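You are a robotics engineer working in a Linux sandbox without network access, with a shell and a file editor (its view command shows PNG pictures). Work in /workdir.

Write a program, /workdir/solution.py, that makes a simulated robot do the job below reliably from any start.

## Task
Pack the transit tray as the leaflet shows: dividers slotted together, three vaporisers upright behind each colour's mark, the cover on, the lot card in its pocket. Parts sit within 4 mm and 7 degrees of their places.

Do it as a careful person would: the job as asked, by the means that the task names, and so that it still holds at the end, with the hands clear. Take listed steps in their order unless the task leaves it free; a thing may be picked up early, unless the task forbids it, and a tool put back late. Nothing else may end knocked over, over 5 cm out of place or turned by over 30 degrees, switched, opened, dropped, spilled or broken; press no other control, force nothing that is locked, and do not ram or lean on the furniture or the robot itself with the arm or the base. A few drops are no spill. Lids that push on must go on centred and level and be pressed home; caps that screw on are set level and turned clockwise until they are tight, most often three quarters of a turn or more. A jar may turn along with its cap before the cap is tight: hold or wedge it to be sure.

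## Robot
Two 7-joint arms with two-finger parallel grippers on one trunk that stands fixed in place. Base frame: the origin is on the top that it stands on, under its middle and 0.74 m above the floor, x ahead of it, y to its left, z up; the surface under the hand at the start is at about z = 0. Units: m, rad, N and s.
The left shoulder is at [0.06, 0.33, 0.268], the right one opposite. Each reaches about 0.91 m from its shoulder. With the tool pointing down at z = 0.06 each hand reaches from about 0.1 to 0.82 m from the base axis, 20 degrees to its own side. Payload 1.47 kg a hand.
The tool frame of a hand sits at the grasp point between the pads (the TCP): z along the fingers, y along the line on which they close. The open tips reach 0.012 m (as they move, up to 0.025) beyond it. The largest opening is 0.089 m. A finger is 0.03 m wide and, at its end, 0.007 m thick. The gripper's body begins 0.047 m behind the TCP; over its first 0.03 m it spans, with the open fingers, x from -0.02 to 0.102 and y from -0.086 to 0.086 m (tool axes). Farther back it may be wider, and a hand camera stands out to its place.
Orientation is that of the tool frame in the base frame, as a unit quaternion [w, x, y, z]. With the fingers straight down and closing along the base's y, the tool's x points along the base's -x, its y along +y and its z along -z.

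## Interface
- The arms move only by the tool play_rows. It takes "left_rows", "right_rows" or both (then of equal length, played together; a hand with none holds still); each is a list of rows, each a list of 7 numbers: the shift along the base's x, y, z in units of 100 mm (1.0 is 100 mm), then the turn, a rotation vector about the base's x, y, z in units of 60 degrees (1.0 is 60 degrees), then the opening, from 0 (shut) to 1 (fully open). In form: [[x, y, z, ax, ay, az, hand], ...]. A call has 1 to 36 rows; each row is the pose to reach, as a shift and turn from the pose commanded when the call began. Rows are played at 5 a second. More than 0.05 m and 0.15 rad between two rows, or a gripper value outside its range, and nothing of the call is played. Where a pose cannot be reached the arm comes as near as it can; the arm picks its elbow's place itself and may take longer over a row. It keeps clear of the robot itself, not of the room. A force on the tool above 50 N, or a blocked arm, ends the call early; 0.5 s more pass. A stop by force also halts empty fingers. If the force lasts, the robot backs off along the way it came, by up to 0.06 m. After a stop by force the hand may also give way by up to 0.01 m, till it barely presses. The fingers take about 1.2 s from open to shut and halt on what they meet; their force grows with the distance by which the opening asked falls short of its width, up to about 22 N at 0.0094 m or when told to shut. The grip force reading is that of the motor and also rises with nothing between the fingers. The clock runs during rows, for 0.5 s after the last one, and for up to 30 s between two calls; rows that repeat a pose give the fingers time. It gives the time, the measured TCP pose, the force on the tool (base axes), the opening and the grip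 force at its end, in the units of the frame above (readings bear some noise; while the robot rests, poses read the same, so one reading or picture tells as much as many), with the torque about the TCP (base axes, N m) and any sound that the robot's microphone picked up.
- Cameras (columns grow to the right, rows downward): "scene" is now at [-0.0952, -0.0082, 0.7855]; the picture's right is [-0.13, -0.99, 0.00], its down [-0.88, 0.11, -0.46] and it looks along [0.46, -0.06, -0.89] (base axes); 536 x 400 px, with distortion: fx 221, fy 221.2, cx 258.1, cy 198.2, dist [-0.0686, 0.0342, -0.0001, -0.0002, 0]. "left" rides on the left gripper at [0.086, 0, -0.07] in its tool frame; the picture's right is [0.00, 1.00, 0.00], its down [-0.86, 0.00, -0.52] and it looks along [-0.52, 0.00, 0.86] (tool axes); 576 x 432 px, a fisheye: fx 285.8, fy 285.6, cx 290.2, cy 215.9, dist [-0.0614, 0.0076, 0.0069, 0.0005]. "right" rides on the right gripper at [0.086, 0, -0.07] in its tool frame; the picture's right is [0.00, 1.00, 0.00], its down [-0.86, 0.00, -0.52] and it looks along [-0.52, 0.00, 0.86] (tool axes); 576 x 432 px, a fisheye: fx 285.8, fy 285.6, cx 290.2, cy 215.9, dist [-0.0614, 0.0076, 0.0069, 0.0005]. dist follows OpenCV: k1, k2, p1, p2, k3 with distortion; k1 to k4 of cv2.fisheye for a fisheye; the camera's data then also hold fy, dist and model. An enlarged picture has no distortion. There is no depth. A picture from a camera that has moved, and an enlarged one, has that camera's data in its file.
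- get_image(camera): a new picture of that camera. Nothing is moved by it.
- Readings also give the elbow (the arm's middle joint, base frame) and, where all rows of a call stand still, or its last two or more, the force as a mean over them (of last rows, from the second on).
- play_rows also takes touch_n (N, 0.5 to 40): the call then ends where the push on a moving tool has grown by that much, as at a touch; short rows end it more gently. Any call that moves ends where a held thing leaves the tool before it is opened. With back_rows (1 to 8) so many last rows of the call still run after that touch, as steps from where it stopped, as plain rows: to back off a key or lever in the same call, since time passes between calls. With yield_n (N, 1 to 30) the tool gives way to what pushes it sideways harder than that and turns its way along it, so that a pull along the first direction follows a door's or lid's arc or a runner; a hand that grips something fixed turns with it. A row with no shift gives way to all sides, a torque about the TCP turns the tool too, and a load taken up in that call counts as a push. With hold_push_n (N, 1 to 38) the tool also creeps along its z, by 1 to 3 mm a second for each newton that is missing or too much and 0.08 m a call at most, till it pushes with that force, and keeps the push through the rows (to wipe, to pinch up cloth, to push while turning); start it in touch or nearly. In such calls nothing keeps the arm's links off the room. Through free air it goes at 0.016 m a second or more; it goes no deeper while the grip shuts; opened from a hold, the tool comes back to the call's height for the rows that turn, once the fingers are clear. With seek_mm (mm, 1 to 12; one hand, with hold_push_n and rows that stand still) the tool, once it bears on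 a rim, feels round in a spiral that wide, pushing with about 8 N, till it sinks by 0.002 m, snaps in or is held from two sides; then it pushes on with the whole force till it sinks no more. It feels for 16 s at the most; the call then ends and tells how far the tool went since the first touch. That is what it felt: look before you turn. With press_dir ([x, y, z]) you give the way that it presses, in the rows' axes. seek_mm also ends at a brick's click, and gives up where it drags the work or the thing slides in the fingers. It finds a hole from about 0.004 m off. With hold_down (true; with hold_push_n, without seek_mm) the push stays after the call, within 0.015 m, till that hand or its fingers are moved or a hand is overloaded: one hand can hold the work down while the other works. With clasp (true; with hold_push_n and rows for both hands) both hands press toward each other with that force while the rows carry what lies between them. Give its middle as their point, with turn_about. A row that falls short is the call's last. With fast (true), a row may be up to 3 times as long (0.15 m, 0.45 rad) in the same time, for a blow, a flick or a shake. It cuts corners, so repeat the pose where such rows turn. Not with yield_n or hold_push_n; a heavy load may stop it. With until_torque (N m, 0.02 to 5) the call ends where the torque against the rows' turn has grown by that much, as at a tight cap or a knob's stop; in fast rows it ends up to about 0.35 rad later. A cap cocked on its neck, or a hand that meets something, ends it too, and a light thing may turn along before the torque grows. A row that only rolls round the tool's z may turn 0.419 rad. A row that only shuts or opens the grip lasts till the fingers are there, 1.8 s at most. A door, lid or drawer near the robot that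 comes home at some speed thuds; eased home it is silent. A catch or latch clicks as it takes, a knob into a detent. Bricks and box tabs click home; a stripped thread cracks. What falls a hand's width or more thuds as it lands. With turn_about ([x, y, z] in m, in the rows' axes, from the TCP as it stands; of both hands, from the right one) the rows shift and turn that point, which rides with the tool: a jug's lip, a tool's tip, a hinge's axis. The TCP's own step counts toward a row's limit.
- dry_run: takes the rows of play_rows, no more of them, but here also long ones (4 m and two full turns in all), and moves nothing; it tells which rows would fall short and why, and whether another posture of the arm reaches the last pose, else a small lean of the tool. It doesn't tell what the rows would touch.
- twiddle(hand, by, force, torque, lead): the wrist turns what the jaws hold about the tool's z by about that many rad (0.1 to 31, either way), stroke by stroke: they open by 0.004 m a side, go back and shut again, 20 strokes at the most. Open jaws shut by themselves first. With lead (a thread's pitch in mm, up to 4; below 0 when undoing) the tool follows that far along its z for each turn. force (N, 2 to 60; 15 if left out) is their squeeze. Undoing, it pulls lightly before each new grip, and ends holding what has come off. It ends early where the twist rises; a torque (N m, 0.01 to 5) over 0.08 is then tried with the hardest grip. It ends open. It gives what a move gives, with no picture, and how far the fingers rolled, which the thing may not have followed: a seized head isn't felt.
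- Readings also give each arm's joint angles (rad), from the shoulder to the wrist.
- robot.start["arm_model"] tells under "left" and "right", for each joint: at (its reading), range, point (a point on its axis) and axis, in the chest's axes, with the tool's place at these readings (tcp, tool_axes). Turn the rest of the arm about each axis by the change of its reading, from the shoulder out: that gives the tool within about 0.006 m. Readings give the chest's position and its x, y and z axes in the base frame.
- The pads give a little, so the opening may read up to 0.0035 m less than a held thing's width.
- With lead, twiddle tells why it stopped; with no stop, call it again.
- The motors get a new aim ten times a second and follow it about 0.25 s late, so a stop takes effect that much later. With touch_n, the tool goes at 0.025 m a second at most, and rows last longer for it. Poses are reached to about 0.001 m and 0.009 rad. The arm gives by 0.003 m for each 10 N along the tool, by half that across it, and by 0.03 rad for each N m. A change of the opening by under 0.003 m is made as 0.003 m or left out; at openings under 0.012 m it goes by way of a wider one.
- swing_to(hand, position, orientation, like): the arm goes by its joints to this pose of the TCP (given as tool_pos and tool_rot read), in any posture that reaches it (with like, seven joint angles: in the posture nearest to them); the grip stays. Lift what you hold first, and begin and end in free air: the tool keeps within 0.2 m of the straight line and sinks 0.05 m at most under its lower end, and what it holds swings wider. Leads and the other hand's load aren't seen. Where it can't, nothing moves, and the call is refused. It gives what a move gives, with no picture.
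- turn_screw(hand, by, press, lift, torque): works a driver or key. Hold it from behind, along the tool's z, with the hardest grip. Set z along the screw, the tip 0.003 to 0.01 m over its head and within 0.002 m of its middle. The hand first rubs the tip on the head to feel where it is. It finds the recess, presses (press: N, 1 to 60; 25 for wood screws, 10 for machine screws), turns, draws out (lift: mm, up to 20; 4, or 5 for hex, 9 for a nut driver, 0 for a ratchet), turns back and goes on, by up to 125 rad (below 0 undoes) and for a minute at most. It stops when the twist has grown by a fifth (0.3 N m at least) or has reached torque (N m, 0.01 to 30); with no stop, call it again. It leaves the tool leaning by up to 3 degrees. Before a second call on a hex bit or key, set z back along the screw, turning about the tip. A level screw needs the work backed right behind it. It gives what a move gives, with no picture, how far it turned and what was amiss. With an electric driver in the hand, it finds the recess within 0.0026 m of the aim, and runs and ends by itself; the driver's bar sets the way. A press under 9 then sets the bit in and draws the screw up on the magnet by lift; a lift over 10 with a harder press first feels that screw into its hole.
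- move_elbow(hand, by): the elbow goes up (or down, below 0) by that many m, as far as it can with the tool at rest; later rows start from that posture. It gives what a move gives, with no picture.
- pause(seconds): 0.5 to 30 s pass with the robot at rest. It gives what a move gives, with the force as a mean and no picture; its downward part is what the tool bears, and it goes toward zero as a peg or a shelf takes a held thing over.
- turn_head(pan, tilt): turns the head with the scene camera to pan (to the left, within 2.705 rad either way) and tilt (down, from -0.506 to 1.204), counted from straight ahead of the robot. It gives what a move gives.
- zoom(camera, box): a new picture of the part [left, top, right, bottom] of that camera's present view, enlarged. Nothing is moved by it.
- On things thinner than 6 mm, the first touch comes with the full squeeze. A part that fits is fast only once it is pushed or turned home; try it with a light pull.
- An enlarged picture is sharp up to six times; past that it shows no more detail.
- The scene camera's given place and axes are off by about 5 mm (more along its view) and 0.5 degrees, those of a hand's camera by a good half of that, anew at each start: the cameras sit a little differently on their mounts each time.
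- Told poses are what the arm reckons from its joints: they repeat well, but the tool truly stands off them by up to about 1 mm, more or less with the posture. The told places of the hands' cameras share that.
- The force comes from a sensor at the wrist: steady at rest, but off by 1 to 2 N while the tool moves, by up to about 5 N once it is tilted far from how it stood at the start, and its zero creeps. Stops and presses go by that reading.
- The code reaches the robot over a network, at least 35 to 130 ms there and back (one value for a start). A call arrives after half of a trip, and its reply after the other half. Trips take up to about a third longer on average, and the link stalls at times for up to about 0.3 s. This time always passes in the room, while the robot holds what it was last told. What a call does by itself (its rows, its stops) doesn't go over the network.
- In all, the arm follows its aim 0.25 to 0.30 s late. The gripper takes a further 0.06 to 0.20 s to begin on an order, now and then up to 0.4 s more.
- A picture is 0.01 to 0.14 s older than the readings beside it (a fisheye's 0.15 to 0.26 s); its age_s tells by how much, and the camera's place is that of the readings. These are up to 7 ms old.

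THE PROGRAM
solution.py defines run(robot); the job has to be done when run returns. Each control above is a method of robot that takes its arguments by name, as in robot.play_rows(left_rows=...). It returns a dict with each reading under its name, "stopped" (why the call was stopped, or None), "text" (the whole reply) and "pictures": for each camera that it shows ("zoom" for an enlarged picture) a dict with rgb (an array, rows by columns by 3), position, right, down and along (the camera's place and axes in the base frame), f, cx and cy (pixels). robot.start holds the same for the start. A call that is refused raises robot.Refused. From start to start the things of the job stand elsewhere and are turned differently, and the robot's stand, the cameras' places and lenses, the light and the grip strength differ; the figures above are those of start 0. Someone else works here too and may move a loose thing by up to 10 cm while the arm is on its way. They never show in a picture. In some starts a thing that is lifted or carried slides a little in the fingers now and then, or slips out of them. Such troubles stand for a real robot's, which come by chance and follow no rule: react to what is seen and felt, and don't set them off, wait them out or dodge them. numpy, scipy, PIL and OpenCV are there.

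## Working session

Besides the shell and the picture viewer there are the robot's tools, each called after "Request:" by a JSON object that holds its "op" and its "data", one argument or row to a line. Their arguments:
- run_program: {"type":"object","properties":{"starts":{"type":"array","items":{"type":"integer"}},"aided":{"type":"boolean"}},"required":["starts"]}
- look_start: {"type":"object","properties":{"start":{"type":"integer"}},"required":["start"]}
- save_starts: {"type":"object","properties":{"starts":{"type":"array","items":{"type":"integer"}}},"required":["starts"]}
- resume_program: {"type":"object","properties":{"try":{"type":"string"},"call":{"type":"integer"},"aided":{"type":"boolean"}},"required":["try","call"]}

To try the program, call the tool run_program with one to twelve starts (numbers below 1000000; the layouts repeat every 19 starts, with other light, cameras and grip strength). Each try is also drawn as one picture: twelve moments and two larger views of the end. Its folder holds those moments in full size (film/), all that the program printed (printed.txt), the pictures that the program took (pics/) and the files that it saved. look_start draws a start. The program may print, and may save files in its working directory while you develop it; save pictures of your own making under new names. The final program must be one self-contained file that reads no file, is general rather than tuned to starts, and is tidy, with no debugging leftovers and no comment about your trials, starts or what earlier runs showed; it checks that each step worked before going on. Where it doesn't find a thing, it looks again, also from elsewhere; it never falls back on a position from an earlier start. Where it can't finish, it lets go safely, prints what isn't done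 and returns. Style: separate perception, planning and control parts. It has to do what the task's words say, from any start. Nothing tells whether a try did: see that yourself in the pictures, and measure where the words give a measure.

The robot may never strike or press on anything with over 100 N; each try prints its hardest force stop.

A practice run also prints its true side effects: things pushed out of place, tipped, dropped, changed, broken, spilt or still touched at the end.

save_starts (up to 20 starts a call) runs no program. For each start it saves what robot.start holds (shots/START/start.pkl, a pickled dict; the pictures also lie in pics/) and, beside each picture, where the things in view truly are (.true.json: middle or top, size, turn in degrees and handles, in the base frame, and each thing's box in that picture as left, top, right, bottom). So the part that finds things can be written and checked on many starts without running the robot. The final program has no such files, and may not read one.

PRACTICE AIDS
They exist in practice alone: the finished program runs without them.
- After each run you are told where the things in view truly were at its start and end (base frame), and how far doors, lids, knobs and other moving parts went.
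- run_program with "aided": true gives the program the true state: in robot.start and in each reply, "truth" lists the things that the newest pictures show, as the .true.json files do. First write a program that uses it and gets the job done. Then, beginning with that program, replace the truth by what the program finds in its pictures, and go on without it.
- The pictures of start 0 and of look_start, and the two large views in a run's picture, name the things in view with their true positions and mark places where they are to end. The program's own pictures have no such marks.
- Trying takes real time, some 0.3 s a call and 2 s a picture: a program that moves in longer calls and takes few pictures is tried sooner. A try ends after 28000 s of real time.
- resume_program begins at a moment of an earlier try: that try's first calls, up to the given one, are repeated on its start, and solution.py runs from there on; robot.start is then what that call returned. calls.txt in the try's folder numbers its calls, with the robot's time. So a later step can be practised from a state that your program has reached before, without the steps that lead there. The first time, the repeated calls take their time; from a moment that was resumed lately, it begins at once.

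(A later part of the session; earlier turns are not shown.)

View /workdir/v/scenes0.png

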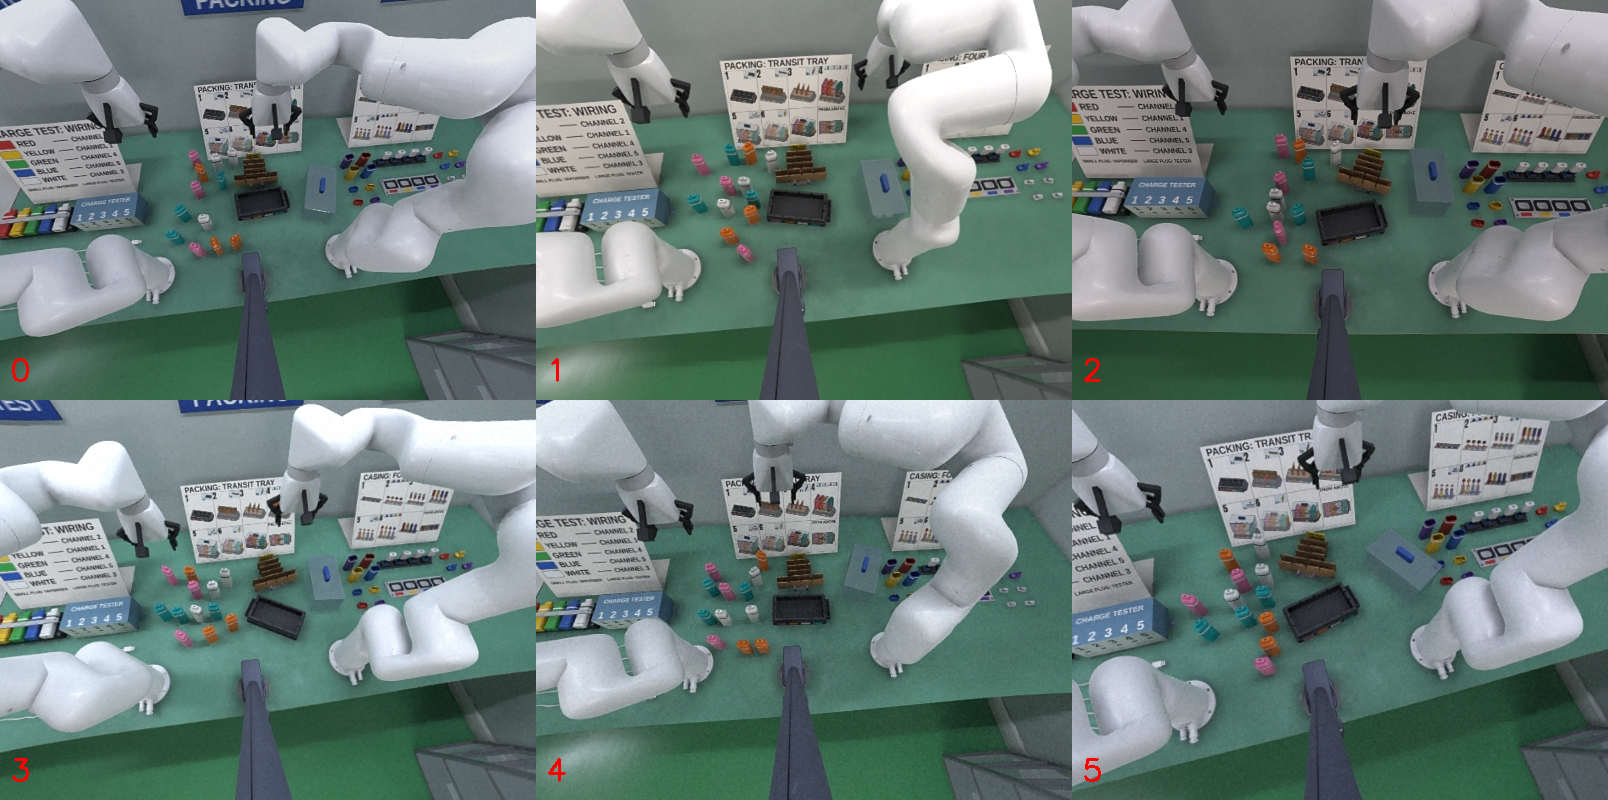

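View /workdir/v/scenes6.png

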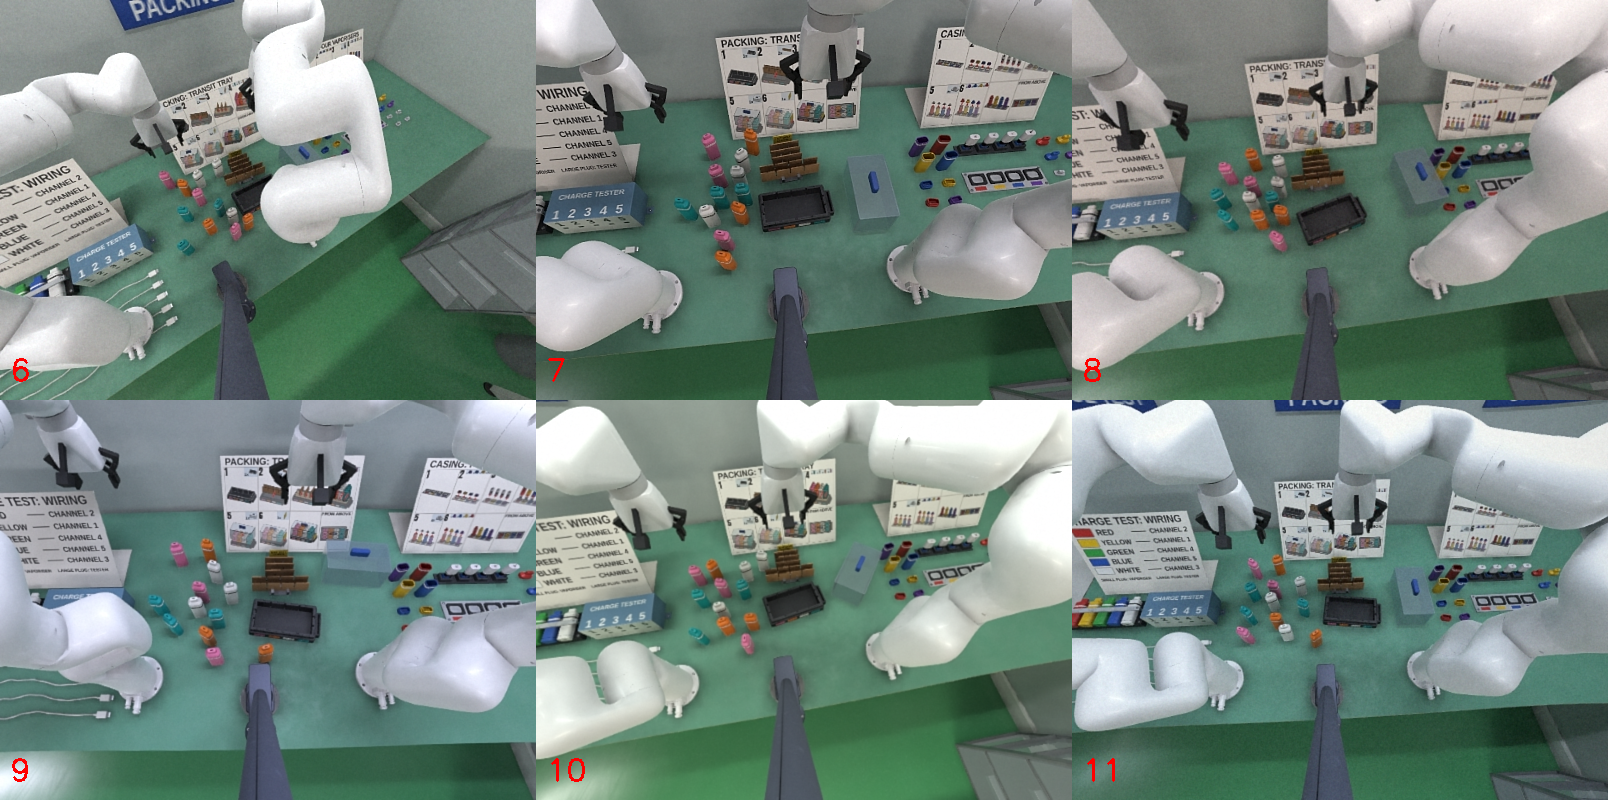

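View /workdir/v/scenes12.png

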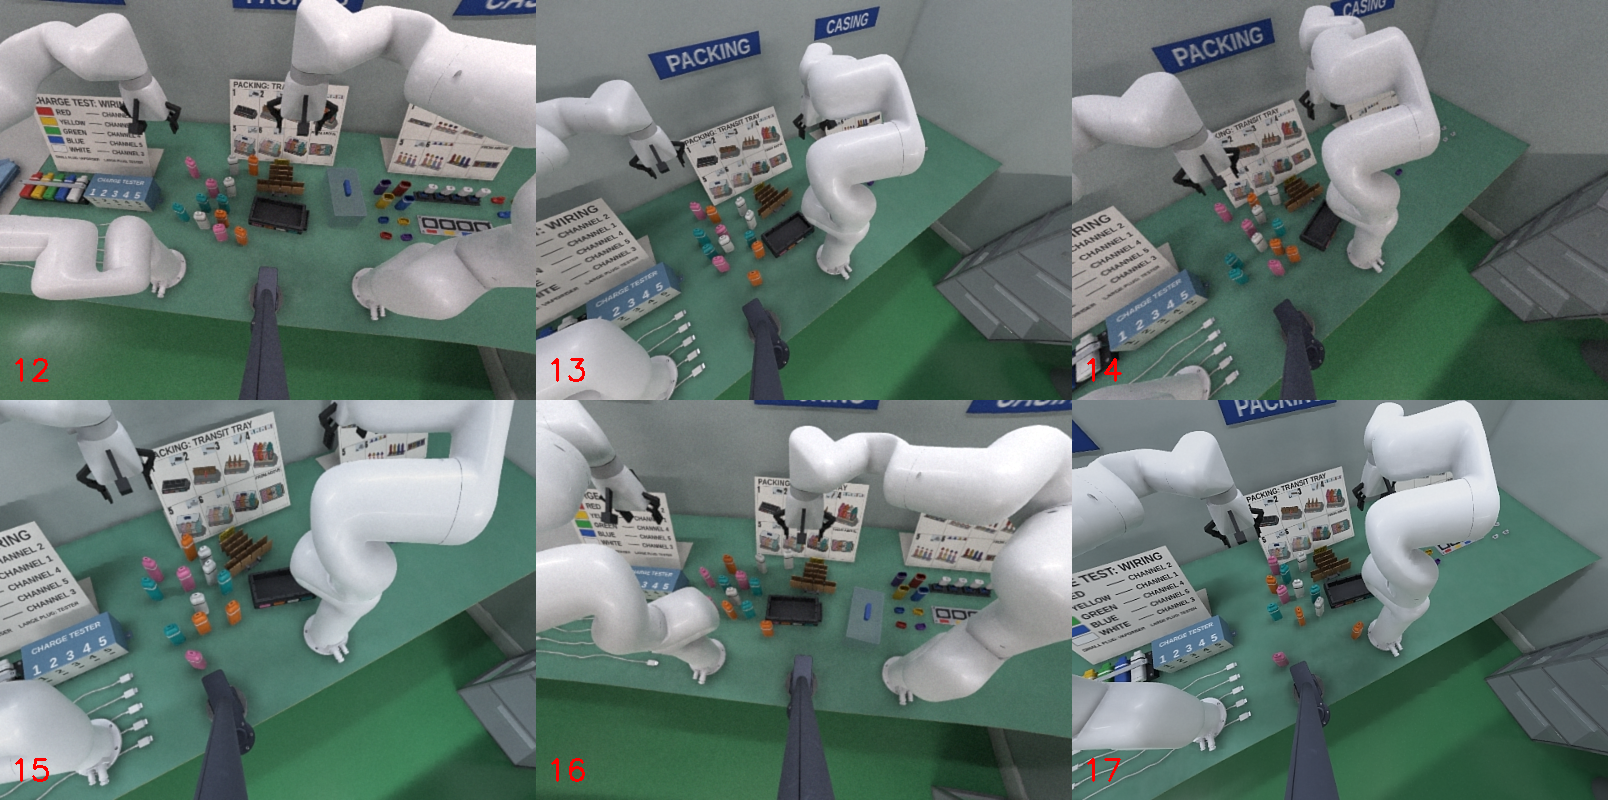

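```bash
cd /workdir; cat > lib0.py <<'EOF'
import numpy as np, cv2, pickle
from scipy.spatial.transform import Rotation as Rot
def q2R(q): return Rot.from_quat([q[1],q[2],q[3],q[0]]).as_matrix()
def R2q(R):
    q=Rot.from_matrix(R).as_quat(); return [float(q[3]),float(q[0]),float(q[1]),float(q[2])]
DOWN=np.diag([-1.,1,-1])
def Rz(a): return Rot.from_rotvec([0,0,a]).as_matrix()
def Ry(a): return Rot.from_rotvec([0,a,0]).as_matrix()
def Rx(a): return Rot.from_rotvec([a,0,0]).as_matrix()
class Arm:
    def __init__(s,robot,side):
        s.r=robot;s.side=side
        s.p=np.array(robot.start[side+'_tool_pos']);s.R=q2R(robot.start[side+'_tool_rot']);s.g=robot.start[side+'_grip_width']/0.089
        s.g=min(1,s.g)
    def go(s,p,R=None,g=None,step=0.04,ast=0.14,**kw):
        p=np.array(p,float);R=s.R if R is None else R;g=s.g if g is None else g
        d=p-s.p;w=Rot.from_matrix(R@s.R.T).as_rotvec()
        n=max(1,int(np.ceil(max(np.linalg.norm(d)/step,np.linalg.norm(w)/ast))))
        rows=[[*map(float,d*(i+1)/n*10),*map(float,w*(i+1)/n/(np.pi/3)),float(g)] for i in range(n)]
        o=s.r.play_rows(**{s.side+'_rows':rows},**kw)
        s.p,s.R,s.g=p,R,g
        if o['stopped']:
            s.p=np.array(o[s.side+'_tool_pos']);s.R=q2R(o[s.side+'_tool_rot'])
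        return o
EOF
cat lib0.py > solution.py; cat >> solution.py <<'EOF'
def run(robot):
    L=Arm(robot,'left');R=Arm(robot,'right')
    o=R.go([0.35,-0.45,0.33]); print(o['text']); print(o.keys(), o['pictures'].keys())
    def z(cam,box):
        o=robot.zoom(camera=cam,box=box); p=o['pictures']['zoom']; print(o['text'], {k:(v if k!='rgb' else v.shape) for k,v in p.items()})
    z('scene',[185,70,315,170])
    z('scene',[215,140,345,235])
    z('scene',[225,180,305,235])
    z('scene',[150,130,280,270])
    o=R.go([0.40,-0.07,0.22],DOWN@Ry(0.5)); print(o['text'])
    o=robot.get_image(camera='right'); print(o['text'])
    o=R.go([0.40,-0.07,0.25],Ry(-0.5)@DOWN); print(o['text'])
    o=robot.get_image(camera='right')
    z('right',[140,60,440,300])
    o=R.go([0.30,-0.07,0.15],DOWN); print(o['text'])
    o=robot.get_image(camera='right')
    o=R.go([0.22,-0.07,0.15],DOWN); print(o['text'])
    o=robot.get_image(camera='right')
    z('right',[140,60,440,300])
EOF
```

```text
(no output)
```

Request:
{"op": "run_program", "data": {
  "starts": [0],
  "aided": true
}}

```text
start 0: the program ran to its end; ended at 13 s after 15 calls; force stops 0; side effects: none; picture: runs/003_start0/film.png
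truly, at the start (base frame, m): transit tray middle [0.286, -0.068, 0.019], turned -86.0 degrees; long divider middle [0.379, -0.056, 0.027], turned -91.0 degrees; long divider middle [0.403, -0.057, 0.027], turned -91.0 degrees; short divider middle [0.427, -0.057, 0.027], turned -91.0 degrees; short divider middle [0.451, -0.057, 0.027], turned -91.0 degrees; short divider middle [0.475, -0.057, 0.027], turned -91.0 degrees; lot card middle [0.499, -0.058, 0.03], turned -91.0 degrees; pink vaporiser middle [0.5, 0.184, 0.055], turned -63.0 degrees; pink vaporiser middle [0.354, 0.175, 0.055], turned -67.0 degrees; pink vaporiser middle [0.12, 0.176, 0.055], turned -114.0 degrees; orange vaporiser middle [0.431, 0.159, 0.055], turned -120.0 degrees; orange vaporiser middle [0.13, 0.044, 0.055], turned -59.0 degrees; orange vaporiser middle [0.127, 0.111, 0.055], turned 14.0 degrees; white vaporiser middle [0.217, 0.146, 0.055], turned -90.0 degrees; white vaporiser middle [0.492, 0.028, 0.055], turned -108.0 degrees; white vaporiser middle [0.473, 0.094, 0.055], turned -88.0 degrees
truly, at the end (base frame, m): transit tray middle [0.286, -0.068, 0.019], turned -86.0 degrees; long divider middle [0.379, -0.056, 0.027], turned -91.0 degrees; long divider middle [0.403, -0.057, 0.027], turned -91.0 degrees; short divider middle [0.427, -0.057, 0.027], turned -91.0 degrees; short divider middle [0.451, -0.057, 0.027], turned -91.0 degrees; short divider middle [0.475, -0.057, 0.027], turned -91.0 degrees; lot card middle [0.499, -0.058, 0.03], turned -91.0 degrees; pink vaporiser middle [0.5, 0.184, 0.055], turned -63.0 degrees; pink vaporiser middle [0.354, 0.175, 0.055], turned -67.0 degrees; pink vaporiser middle [0.12, 0.176, 0.055], turned -114.0 degrees; orange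 vaporiser middle [0.431, 0.159, 0.055], turned -120.0 degrees; orange vaporiser middle [0.13, 0.044, 0.055], turned -59.0 degrees; orange vaporiser middle [0.127, 0.111, 0.055], turned 14.0 degrees; white vaporiser middle [0.217, 0.146, 0.055], turned -90.0 degrees; white vaporiser middle [0.492, 0.028, 0.055], turned -108.0 degrees; white vaporiser middle [0.473, 0.094, 0.055], turned -88.0 degrees
_elbow: [0.06, -0.413, 0.5538]
right joints allow a turn about the tool's z of: [6.109, -1.396]
chest position: [-0.0001, 0.0001, 0.2679]
chest axes: [[1.0, 0.0, 0.0], [0.0, 1.0, 0.0], [0.0, 0.0, 1.0]]
head pan, tilt: [-0.126, 1.093]
1.46 times; it has an f, cx and cy of its own {'position': array([ 0.2921, -0.0709,  0.2704]), 'right': array([-1.2e-03,  1.0e+00, -4.0e-04]), 'down': array([0.5016, 0.001 , 0.865 ]), 'along': array([ 8.650e-01,  8.000e-04, -5.016e-01]), 'f': 417.4, 'cx': 288.3, 'cy': 365.4, 'age_s': 0.199, 'rgb': (576, 576, 3)}
time_s: 11.7
left_tool_pos: [0.376, 0.2707, 0.3514]
left_tool_rot: [0.0, -0.001, 1.0, 0.0]
left_force: [0.2, -0.1, 0.3]
left_wrist_torque: [0.01, 0.04, 0.0]
left_grip_width: 0.0888
left_grasp_force: 0.0
left_joint angles: [1.087, -0.698, -0.604, 2.157, -0.374, 1.587, -2.545]
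left_elbow: [0.014, 0.4811, 0.5199]
right_tool_pos: [0.3003, -0.07, 0.1501]
right_tool_rot: [0.0, 0.0, 1.0, 0.001]
right_force: [0.1, 0.1, 0.2]
right_wrist_torque: [0.0, 0.01, 0.0]
right_grip_width: 0.0888
right_grasp_force: 0.0
right_joint angles: [1.461, -0.346, -0.628, 2.564, -0.26, 0.878, -2.112]
right_elbow: [0.084, -0.392, 0.558]
right joints allow a turn about the tool's z of: [5.411, -1.571]
chest position: [-0.0001, 0.0001, 0.2679]
chest axes: [[1.0, 0.0, 0.0], [0.0, 1.0, 0.0], [0.0, 0.0, 1.0]]
head pan, tilt: [-0.126, 1.093]
time_s: 12.9
left_tool_pos: [0.3759, 0.2706, 0.3514]
left_tool_rot: [0.0, -0.001, 1.0, 0.0]
left_force: [0.1, -0.1, 0.2]
left_wrist_torque: [0.02, 0.01, 0.0]
left_grip_width: 0.0888
left_grasp_force: 0.1
left_joint angles: [1.087, -0.698, -0.604, 2.157, -0.374, 1.587, -2.545]
left_elbow: [0.014, 0.4811, 0.5199]
right_tool_pos: [0.2204, -0.0708, 0.1501]
right_tool_rot: [0.002, 0.0, 1.0, 0.001]
right_force: [0.0, 0.0, 0.0]
right_wrist_torque: [0.01, 0.01, 0.01]
right_grip_width: 0.0888
right_grasp_force: 0.0
right_joint angles: [1.494, -0.525, -0.478, 2.717, -0.297, 0.918, -1.885]
right_elbow: [0.0759, -0.438, 0.5451]
right joints allow a turn about the tool's z of: [6.109, -1.745]
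chest position: [-0.0001, 0.0001, 0.2679]
chest axes: [[1.0, 0.0, 0.0], [0.0, 1.0, 0.0], [0.0, 0.0, 1.0]]
head pan, tilt: [-0.126, 1.093]
1.46 times; it has an f, cx and cy of its own {'position': array([ 0.1355, -0.0714,  0.2192]), 'right': array([-6.0e-04,  1.0e+00,  2.8e-03]), 'down': array([ 0.8556, -0.001 ,  0.5175]), 'along': array([ 0.5175,  0.0027, -0.8556]), 'f': 417.4, 'cx': 288.3, 'cy': 365.4, 'age_s': 0.179, 'rgb': (576, 576, 3)}
```

```bash
cd /workdir; ls -R runs/003_start0 | head -80; cat runs/003_start0/calls.txt; head -c 3500 runs/003_start0/printed.txt
```

```text
runs/003_start0:
calls.txt
film
film.png
pics
printed.txt
solution.py

runs/003_start0/film:
00_0s.png
01_0s.png
02_7s.png
03_7s.png
04_7s.png
05_7s.png
06_13s.png
07_13s.png
08_13s.png
09_13s.png
10_13s.png
11_13s.png

runs/003_start0/pics:
000_left.json
000_left.png
000_right.json
000_right.png
000_scene.json
000_scene.png
002_zoom.json
002_zoom.png
003_zoom.json
003_zoom.png
004_zoom.json
004_zoom.png
005_zoom.json
005_zoom.png
008_right.json
008_right.png
010_right.json
010_right.png
011_zoom.json
011_zoom.png
013_right.json
013_right.png
016_right.json
016_right.png
017_zoom.json
017_zoom.png
1 3.2 s play_rows
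2 3.3 s zoom
3 3.4 s zoom
4 3.5 s zoom
5 3.6 s zoom
6 7.0 s play_rows
7 7.1 s get_image
8 9.3 s play_rows
9 9.4 s get_image
10 9.5 s zoom
11 11.7 s play_rows
12 11.9 s get_image
13 12.9 s play_rows
14 13.0 s get_image
15 13.1 s zoom
time_s: 3.2
left_tool_pos: [0.376, 0.2708, 0.3514]
left_tool_rot: [0.0, -0.001, 1.0, 0.0]
left_force: [0.0, -0.1, 0.1]
left_wrist_torque: [0.01, 0.01, 0.0]
left_grip_width: 0.0888
left_grasp_force: 0.0
left_joint angles: [1.087, -0.698, -0.604, 2.157, -0.374, 1.587, -2.545]
left_elbow: [0.014, 0.4811, 0.5199]
right_tool_pos: [0.35, -0.4498, 0.3299]
right_tool_rot: [0.0, -0.001, 1.0, 0.0]
right_force: [0.0, 0.2, 0.2]
right_wrist_torque: [-0.04, 0.0, 0.0]
right_grip_width: 0.0888
right_grasp_force: 0.0
right_joint angles: [0.817, -0.923, -0.744, 2.217, -0.574, 1.676, -2.899]
right_elbow: [-0.0581, -0.5081, 0.476]
right joints allow a turn about the tool's z of: [6.283, -1.047]
chest position: [-0.0001, 0.0001, 0.2679]
chest axes: [[1.0, 0.0, 0.0], [0.0, 1.0, 0.0], [0.0, 0.0, 1.0]]
head pan, tilt: [-0.126, 1.093]
dict_keys(['stopped', 'text', 'time_s', 'left_tool_pos', 'left_tool_rot', 'left_force', 'left_wrist_torque', 'left_grip_width', 'left_grasp_force', 'left_joint angles', 'left_elbow', 'right_tool_pos', 'right_tool_rot', 'right_force', 'right_wrist_torque', 'right_grip_width', 'right_grasp_force', 'right_joint angles', 'right_elbow', "right joints allow a turn about the tool's z of", 'chest position', 'chest axes', 'head pan, tilt', 'truth', 'pictures']) dict_keys([])
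3.84 times; it has an f, cx and cy of its own {'position': array([-0.0952, -0.0082,  0.7855]), 'right': array([-0.1258, -0.9921,  0.    ]), 'down': array([-0.8806,  0.1117, -0.4604]), 'along': array([ 0.4568, -0.0579, -0.8877]), 'f': 848.6, 'cx': 299.8, 'cy': 503.9, 'age_s': 0.047, 'rgb': (396, 536, 3)}
4.08 times; it has an f, cx and cy of its own {'position': array([-0.0952, -0.0082,  0.7855]), 'right': array([-0.1258, -0.9921,  0.    ]), 'down': array([-0.8806,  0.1117, -0.4604]), 'along': array([ 0.4568, -0.0579, -0.8877]), 'f': 900.6, 'cx': 176.8, 'cy': 242.0, 'age_s': 0.047, 'rgb': (396, 536, 3)}
6.67 times; it has an f, cx and cy of its own {'position': array([-0.0952, -0.0082,  0.7855]), 'right': array([-0.1258, -0.9921,  0.    ]), 'down': array([-0.8806,  0.1117, -0.4604]), 'along': array([ 0.4568, -0.0579, -0.8877]), 'f': 1473.4, 'cx': 221.6, 'cy': 135.3, 'age_s': 0.043, 'rgb': (396, 536, 3)}
2.77 times; it has an f, cx and cy of its own {'position': array([-0.0952, -0.0082,  0.7855]), 'right': array([-0.1258, -0.9921,  0.    ]), 'down': array([-0.8806,  0.1117, -0.4604]), 'along': array([ 0.4568, -0.0579, -0.8877]), 'f': 613.0, 'cx': 390.3, 'cy': 192.5, 'age_s': 0.033, 'rgb': (396, 536, 3)}
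time_s: 7.0
left_tool_pos: [0.376, 0.2706, 0.3514]
left_tool_rot: [0.0, -0.001, 1.0, 0.0]
left_force: [0.1, 0.0, 0.3]
left_wrist_torque: [0.01, 0.01, 0.0]
left_grip_width: 0.0888
left_grasp_force: 0.1
left_joint angles: [1.087, -0.698, -0.604, 2.157, -0.374, 1.587, -2.545]
left_elbow: [0.014, 0.4811, 0.5199]
right_tool_pos: [0.4004, -0.0701, 0.2207]
right_tool_rot: [-0.248, 0.001, 0.969, 0.0]
right_force: [0.3, 0.0, 0.1]
right_wrist_torque: [0.01, 0.03, -0.01]
right_grip_width: 0.0888
right_grasp_force: 0.0
right_joint angles: [1.239, 0.311, -0.827, 1.768, 0.408, 1.648, -2.827]
right_elbow: [0.137, -0.2261, 0.5358]
right joints allow a turn about the tool's z of: [6.283, -0.175]
chest position: [-0.0001, 0.0001, 0.2679]
chest axes: [[1.0, 0.0, 0.0], [0.0, 1.0, 0.0], [0.0, 0.0, 1.0]]
head pan, tilt: [-0.126, 1.093]
taken
time_s: 9.3
left_tool_pos: [0.3759, 0.2707, 0.3514]
left_tool_rot: [0.0, -0.001, 1.0, 0.0]
left_force: [0.1, -0.1, 0.1]
left_wrist_torque: [0.02, 0.01, 0.
```

View /workdir/runs/003_start0/film.png

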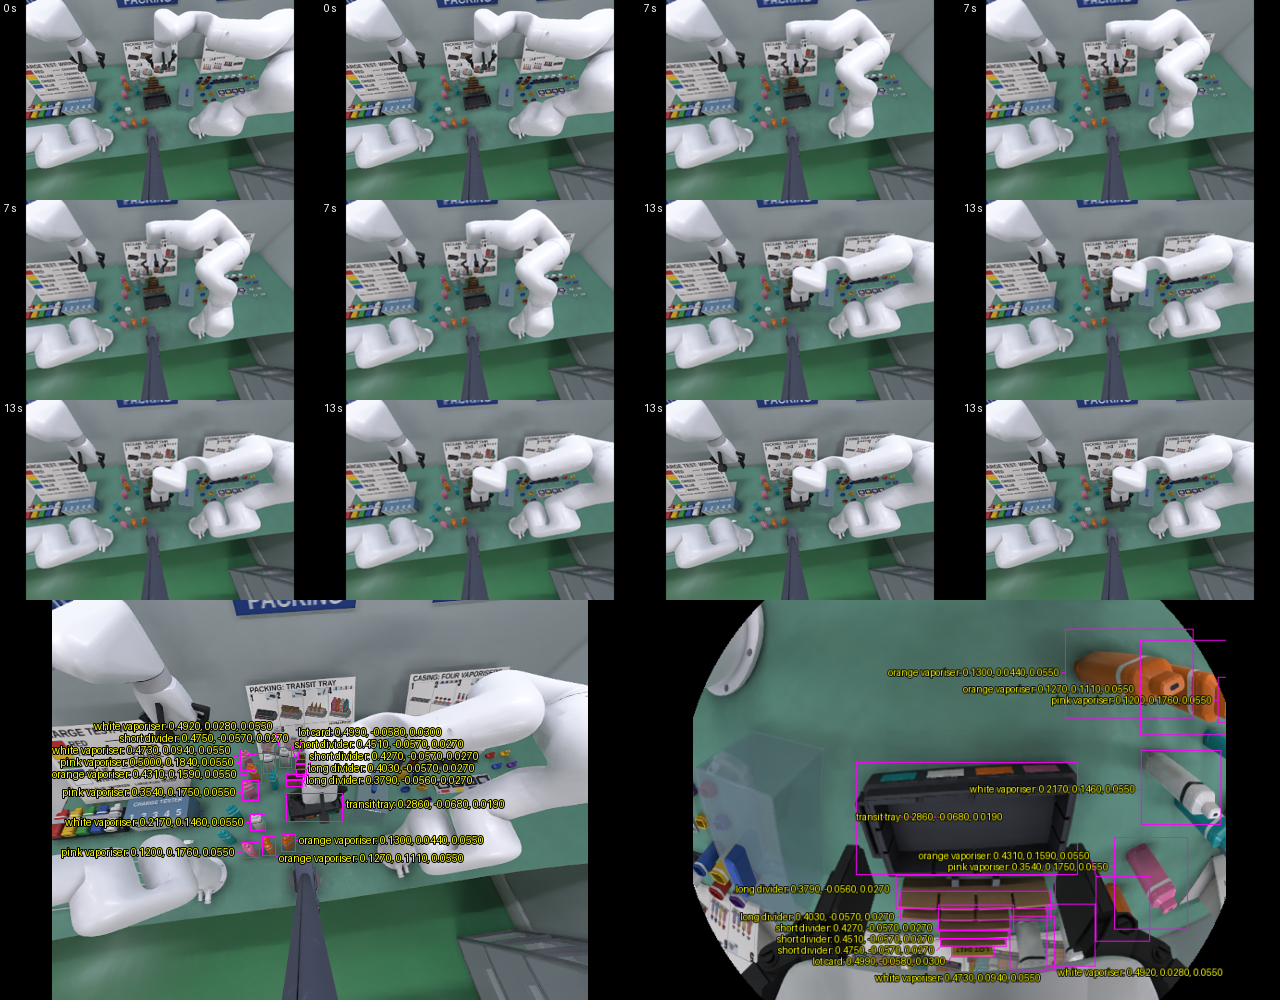

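```bash
cd /workdir; cat > mont.py <<'EOF'
import sys,cv2,numpy as np
def mont(files,out,cols=3,scale=1.0,rot=False):
    ims=[cv2.imread(f) if isinstance(f,str) else f for f in files]
    if rot: ims=[i[::-1,::-1].copy() for i in ims]
    h=max(i.shape[0] for i in ims);w=max(i.shape[1] for i in ims)
    rows=(len(ims)+cols-1)//cols
    M=np.zeros((rows*h,cols*w,3),np.uint8)
    for k,i in enumerate(ims):
        y,x=k//cols*h,k%cols*w
        M[y:y+i.shape[0],x:x+i.shape[1]]=i
        if isinstance(files[k],str): cv2.putText(M,files[k].split('/')[-1][:-4],(x+3,y+14),0,0.5,(0,255,255),1)
    if scale!=1: M=cv2.resize(M,None,fx=scale,fy=scale,interpolation=cv2.INTER_AREA if scale<1 else cv2.INTER_CUBIC)
    cv2.imwrite(out,M)
if __name__=='__main__':
    mont(sys.argv[4:],sys.argv[1],int(sys.argv[2]),abs(float(sys.argv[3])),float(sys.argv[3])<0)
EOF
P=runs/003_start0/pics; python3 mont.py v/a.png 2 1.4 $P/00[2345]_zoom.png; python3 mont.py v/b.png 3 -1 $P/008_right.png $P/010_right.png $P/011_zoom.png $P/013_right.png $P/016_right.png $P/017_zoom.png
```

```text
(no output)
```

View /workdir/v/a.png

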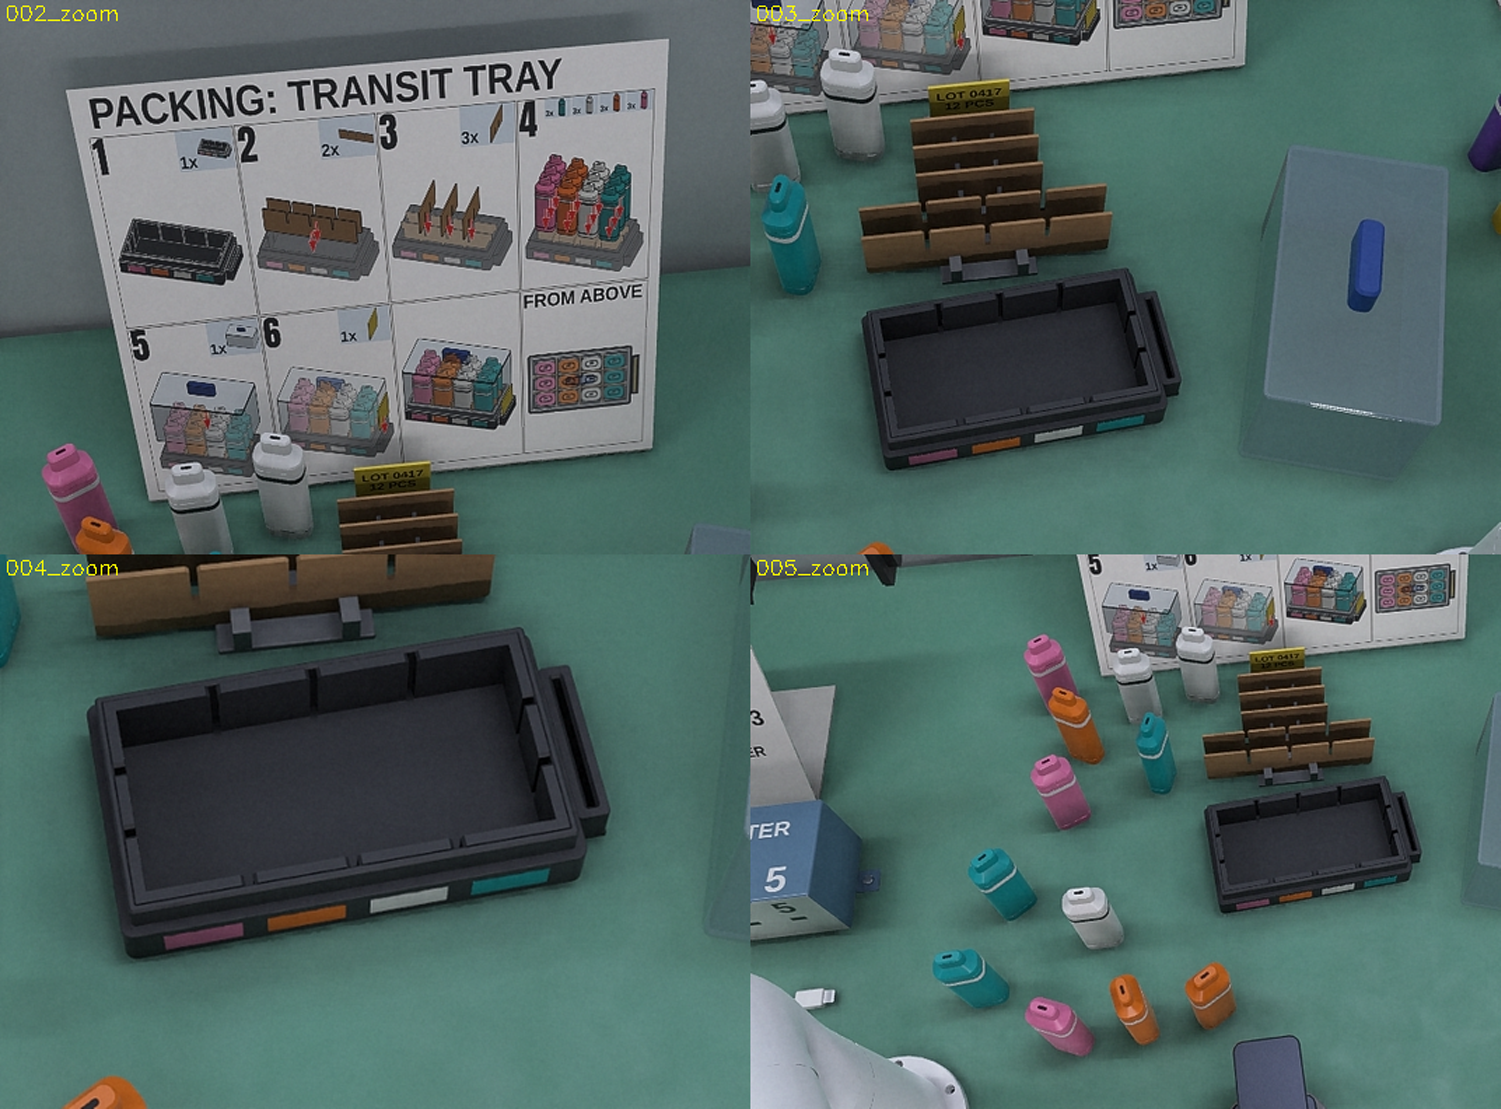

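View /workdir/v/b.png

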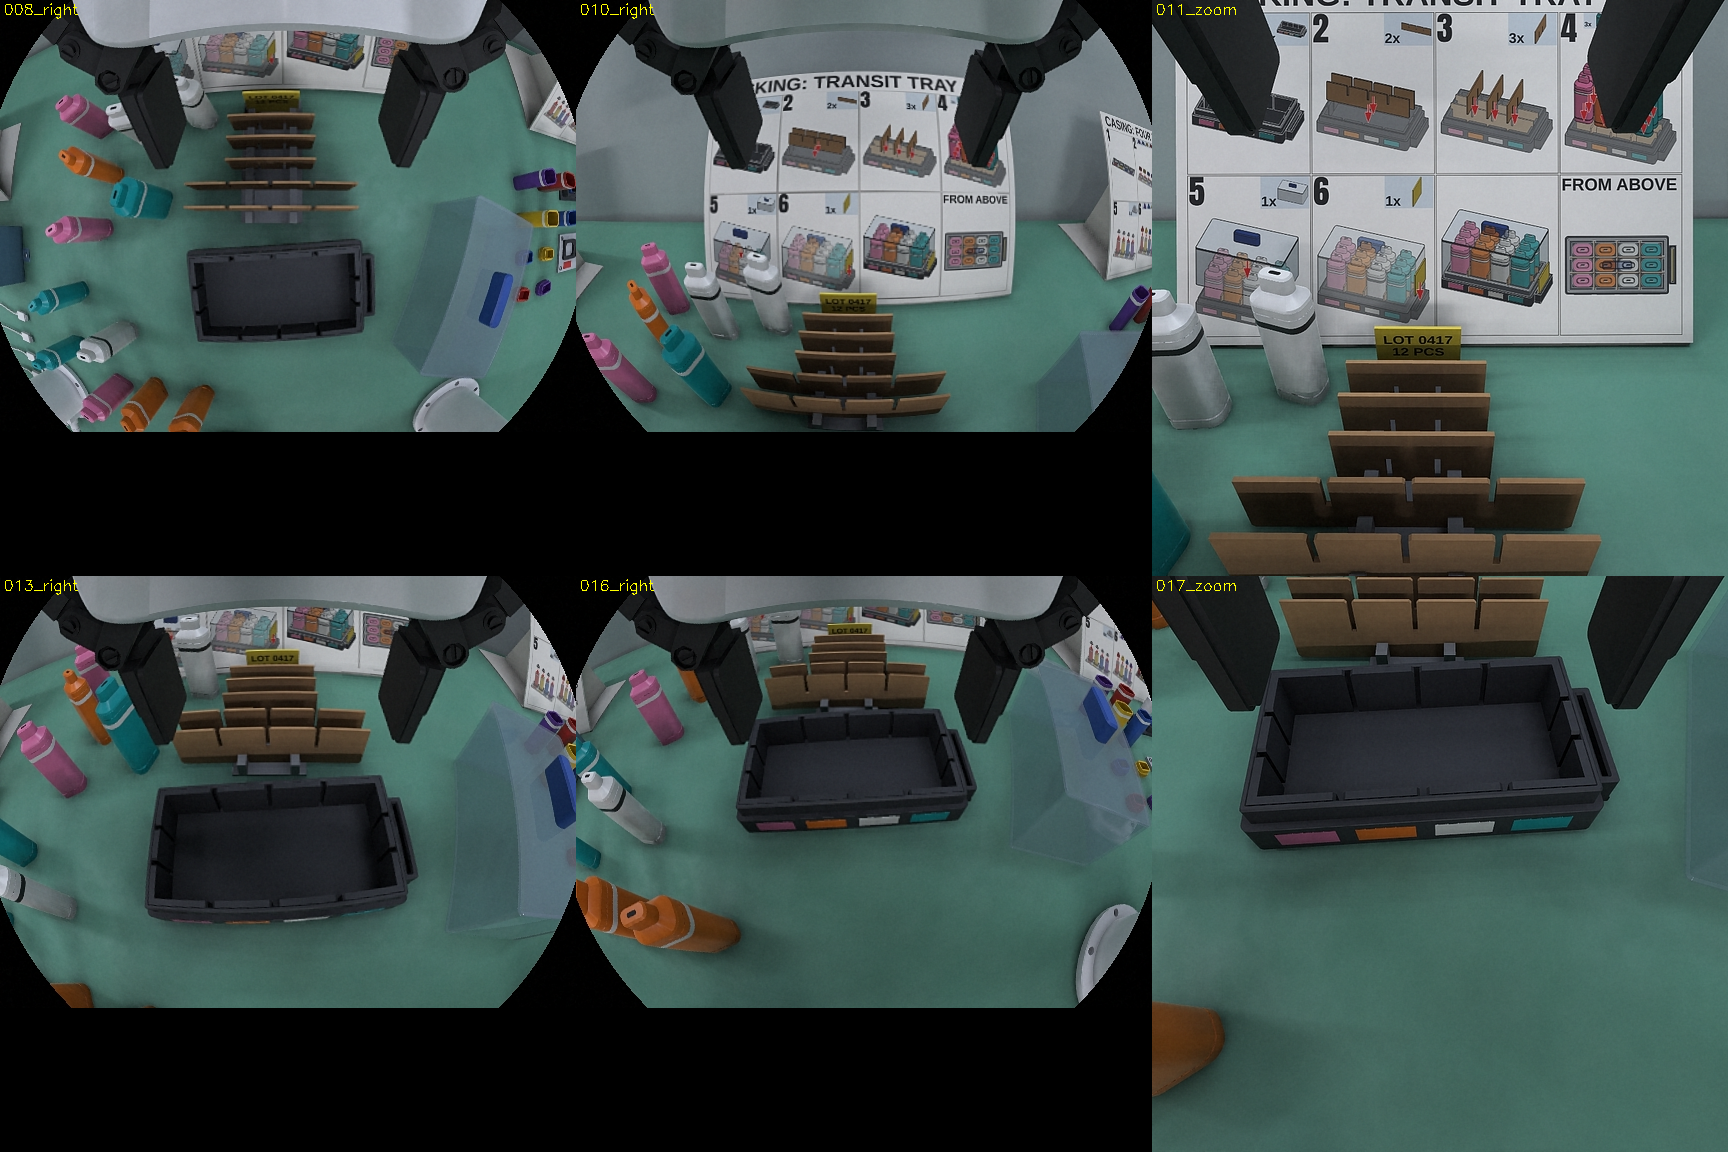

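```bash
cd /workdir; cat >> lib0.py <<'EOF'
def proj(pic,P):
    P=np.atleast_2d(P)-pic['position']
    X=P@np.array([pic['right'],pic['down'],pic['along']]).T
    m=pic.get('model');fy=pic.get('fy',pic['f'])
    if m=='fisheye':
        r=np.hypot(X[:,0],X[:,1]);t=np.arctan2(r,X[:,2]);k=pic['dist']
        td=t*(1+k[0]*t**2+k[1]*t**4+k[2]*t**6+k[3]*t**8);s=td/np.maximum(r,1e-9)
        x,y=X[:,0]*s,X[:,1]*s
    else:
        x,y=X[:,0]/X[:,2],X[:,1]/X[:,2]
        if m=='radial':
            k=pic['dist'];r2=x*x+y*y;s=1+k[0]*r2+k[1]*r2*r2+k[4]*r2**3
            x,y=x*s+2*k[2]*x*y+k[3]*(r2+2*x*x),y*s+k[2]*(r2+2*y*y)+2*k[3]*x*y
    return np.c_[pic['cx']+pic['f']*x,pic['cy']+fy*y]
CAMP=np.array([0.086,0,-0.07])
CAMR=np.array([[0,1,0],[-0.8557,0,-0.5175],[-0.5175,0,0.8557]]).T
def tool_for_cam(campos,target,yaw):
    """tool pose so that camera at campos looks at target; yaw = heading used when looking straight down"""
    a=np.array(target,float)-campos;a/=np.linalg.norm(a)
    r=Rz(yaw)@np.array([0,1.,0]);r-=a*(r@a);r/=np.linalg.norm(r)
    Rc=np.c_[r,np.cross(a,r),a];R=Rc@CAMR.T
    U,_,V=np.linalg.svd(R);R=U@V
    return campos-R@CAMP,R
class Log:
    def __init__(s,robot): s.r=robot;s.L=[];s.base={c:dict(robot.start['pictures'][c]) for c in robot.start['pictures']}
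    def img(s,cam,tag=''):
        o=s.r.get_image(camera=cam);s.L.append((tag,cam,o));return o['pictures'][cam]
    def zoom(s,cam,box,tag='',state=None):
        o=s.r.zoom(camera=cam,box=[int(round(b)) for b in box]);o['state']=state;s.L.append((tag,cam,o));return o['pictures']['zoom']
    def zoom_at(s,cam,state,P,half,tag=''):
        pic=dict(s.base[cam])
        if cam!='scene':
            R=q2R(state[cam+'_tool_rot']);Rc=R@CAMR
            pic.update(position=np.array(state[cam+'_tool_pos'])+R@CAMP,right=Rc[:,0],down=Rc[:,1],along=Rc[:,2])
        u,v=proj(pic,P)[0];h,w=pic['rgb'].shape[:2]
        return s.zoom(cam,[max(0,u-half),max(0,v-half),min(w,u+half),min(h,v+half)],tag,state)
    def save(s): pickle.dump(s.L,open('log.pkl','wb'))
EOF
cat lib0.py > solution.py; cat >> solution.py <<'EOF'
def run(robot):
    L=Arm(robot,'left');R=Arm(robot,'right');G=Log(robot)
    try:
        T=np.array([0.286,-0.068,0.03]);a=np.radians(4)
        u=Rz(a)@[0,-1,0];v=Rz(a)@[1,0,0]
        def view(cam,tg,yaw,arm=R):
            p,Q=tool_for_cam(np.array(cam,float),tg,yaw);arm.go(p,Q);o=robot.pause(seconds=0.5)
            print(np.round(p,3),o[arm.side+'_tool_pos'],o['stopped'],o[arm.side+'_joint angles']);return o
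        o=view(T+[0,0,0.23],T,a); G.zoom_at('right',o,T,135,'top')
        o=view(T+u*0.08+[0,0,0.20],T+u*0.08,a); G.zoom_at('right',o,T+u*0.08,80,'topR')
        G.zoom_at('right',o,T+u*0.085+v*0.01,35,'topRz')
        o=view(T-u*0.08+[0,0,0.20],T-u*0.08,a); G.zoom_at('right',o,T-u*0.08,80,'topL')
        o=view(T+[-0.15,0,0.17],T,a); G.zoom_at('right',o,T,140,'front')
        G.zoom_at('right',o,T+u*0.07,70,'frontR')
        G.zoom_at('right',o,T+v*0.045,30,'frontslot')
        o=view(T+[-0.12,0,0.10],[0.379,-0.056,0.03],a); G.zoom_at('right',o,[0.379,-0.056,0.03],110,'rackfront')
        G.zoom_at('right',o,[0.379,-0.056,0.03],35,'rackfrontz')
        o=view([0.44,-0.057,0.26],[0.44,-0.057,0.03],0); G.zoom_at('right',o,[0.44,-0.057,0.03],120,'racktop')
        R.go([0.35,-0.1,0.25],DOWN)
        o=view(T+[0,-0.22,0.22],T+u*0.05,a+np.pi/2); G.zoom_at('right',o,T+u*0.03,90,'side')
        G.zoom_at('right',o,T+u*0.09,60,'sidez')
        o=view([0.44,-0.22,0.18],[0.44,-0.057,0.02],np.pi/2); G.zoom_at('right',o,[0.44,-0.057,0.02],120,'rackside')
        G.zoom_at('right',o,[0.48,-0.057,0.02],50,'racksidez')
        R.go([0.38,-0.2,0.28],DOWN)
        C=np.array([0.32,-0.30,0.1])
        o=view(C+[0,0,0.24],C,0); G.zoom_at('right',o,C,140,'covertop')
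        o=view(C+[-0.05,0.2,0.12],C,-np.pi/2+0.25); G.zoom_at('right',o,C-[0,0,0.03],140,'coverside')
        R.go([0.38,-0.15,0.28],DOWN)
        V=np.array([0.354,0.175,0.07])
        o=view(V+[-0.13,0.05,0.15],V,-0.36,L); G.zoom_at('left',o,V,70,'vap')
        G.zoom_at('left',o,V+[0,0,0.03],40,'vapz')
        o=view(V+[0,0,0.25],V,0,L); G.zoom_at('left',o,V,40,'vaptop')
        G.img('left','l')
    finally:
        G.save()
EOF
```

```text
(no output)
```

Request:
{"op": "run_program", "data": {
  "starts": [0],
  "aided": true
}}

```text
start 0: the program ran to its end; ended at 46 s after 47 calls; force stops 0; side effects: none; picture: runs/004_start0/film.png
truly, at the start (base frame, m): transit tray middle [0.286, -0.068, 0.019], turned -86.0 degrees; long divider middle [0.379, -0.056, 0.027], turned -91.0 degrees; long divider middle [0.403, -0.057, 0.027], turned -91.0 degrees; short divider middle [0.427, -0.057, 0.027], turned -91.0 degrees; short divider middle [0.451, -0.057, 0.027], turned -91.0 degrees; short divider middle [0.475, -0.057, 0.027], turned -91.0 degrees; lot card middle [0.499, -0.058, 0.03], turned -91.0 degrees; pink vaporiser middle [0.5, 0.184, 0.055], turned -63.0 degrees; pink vaporiser middle [0.354, 0.175, 0.055], turned -67.0 degrees; pink vaporiser middle [0.12, 0.176, 0.055], turned -114.0 degrees; orange vaporiser middle [0.431, 0.159, 0.055], turned -120.0 degrees; orange vaporiser middle [0.13, 0.044, 0.055], turned -59.0 degrees; orange vaporiser middle [0.127, 0.111, 0.055], turned 14.0 degrees; white vaporiser middle [0.217, 0.146, 0.055], turned -90.0 degrees; white vaporiser middle [0.492, 0.028, 0.055], turned -108.0 degrees; white vaporiser middle [0.473, 0.094, 0.055], turned -88.0 degrees
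truly, at the end (base frame, m): transit tray middle [0.286, -0.068, 0.019], turned -86.0 degrees; long divider middle [0.379, -0.056, 0.027], turned -91.0 degrees; long divider middle [0.403, -0.057, 0.027], turned -91.0 degrees; short divider middle [0.427, -0.057, 0.027], turned -91.0 degrees; short divider middle [0.451, -0.057, 0.027], turned -91.0 degrees; short divider middle [0.475, -0.057, 0.027], turned -91.0 degrees; lot card middle [0.499, -0.058, 0.03], turned -91.0 degrees; pink vaporiser middle [0.5, 0.184, 0.055], turned -63.0 degrees; pink vaporiser middle [0.354, 0.175, 0.055], turned -67.0 degrees; pink vaporiser middle [0.12, 0.176, 0.055], turned -114.0 degrees; orange vaporiser middle [0.431, 0.159, 0.055], turned -120.0 degrees; orange vaporiser middle [0.13, 0.044, 0.055], turned -59.0 degrees; orange vaporiser middle [0.127, 0.111, 0.055], turned 14.0 degrees; white vaporiser middle [0.217, 0.146, 0.055], turned -90.0 degrees; white vaporiser middle [0.492, 0.028, 0.055], turned -108.0 degrees; white vaporiser middle [0.473, 0.094, 0.055], turned -88.0 degrees
[ 0.323 -0.065  0.156] [0.3235, -0.0656, 0.1558] None [0.852, 0.138, -0.244, 2.096, 0.307, 1.4, -2.733]
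[ 0.329 -0.145  0.126] [0.3287, -0.1451, 0.126] None [0.761, 0.077, -0.302, 2.262, 0.229, 1.321, -2.868]
[0.318 0.014 0.126] [0.3182, 0.0136, 0.1256] None [0.927, 0.325, -0.19, 1.941, 0.394, 1.351, -2.656]
[ 0.233 -0.066  0.146] [0.2336, -0.0666, 0.1461] None [1.021, -0.468, 0.063, 2.758, -0.199, 0.798, -1.97]
[ 0.276 -0.062  0.12 ] [0.2765, -0.062, 0.1191] None [0.675, -0.405, 0.408, 2.871, -0.836, 0.463, -1.396]
[ 0.477 -0.057  0.156] [0.4776, -0.0568, 0.1559] None [0.595, 0.576, -0.175, 1.461, 0.309, 1.621, -2.782]
[ 0.285 -0.195  0.19 ] [0.2848, -0.1935, 0.1911] None [2.187, -2.019, -0.822, 2.67, -1.148, 2.19, -3.063]
[ 0.44  -0.119  0.134] [0.2848, -0.1935, 0.1911] None [2.187, -2.019, -0.822, 2.67, -1.148, 2.19, -3.063]
[ 0.357 -0.3    0.236] [0.2023, -0.3747, 0.2931] None [1.593, -1.522, -0.899, 2.29, -0.318, 2.386, -1.855]
[ 0.297 -0.206  0.2  ] [0.1714, -0.3268, 0.275] None [1.29, -1.431, -0.527, 2.597, -0.347, 2.098, -1.401]
[0.316 0.19  0.169] [0.3157, 0.1895, 0.1693] None [1.101, -0.876, -0.6, 2.864, -0.632, 0.941, -2.508]
[0.391 0.175 0.216] [0.3915, 0.1746, 0.2157] None [1.424, 0.222, -1.176, 1.953, 0.305, 1.649, -3.004]
```

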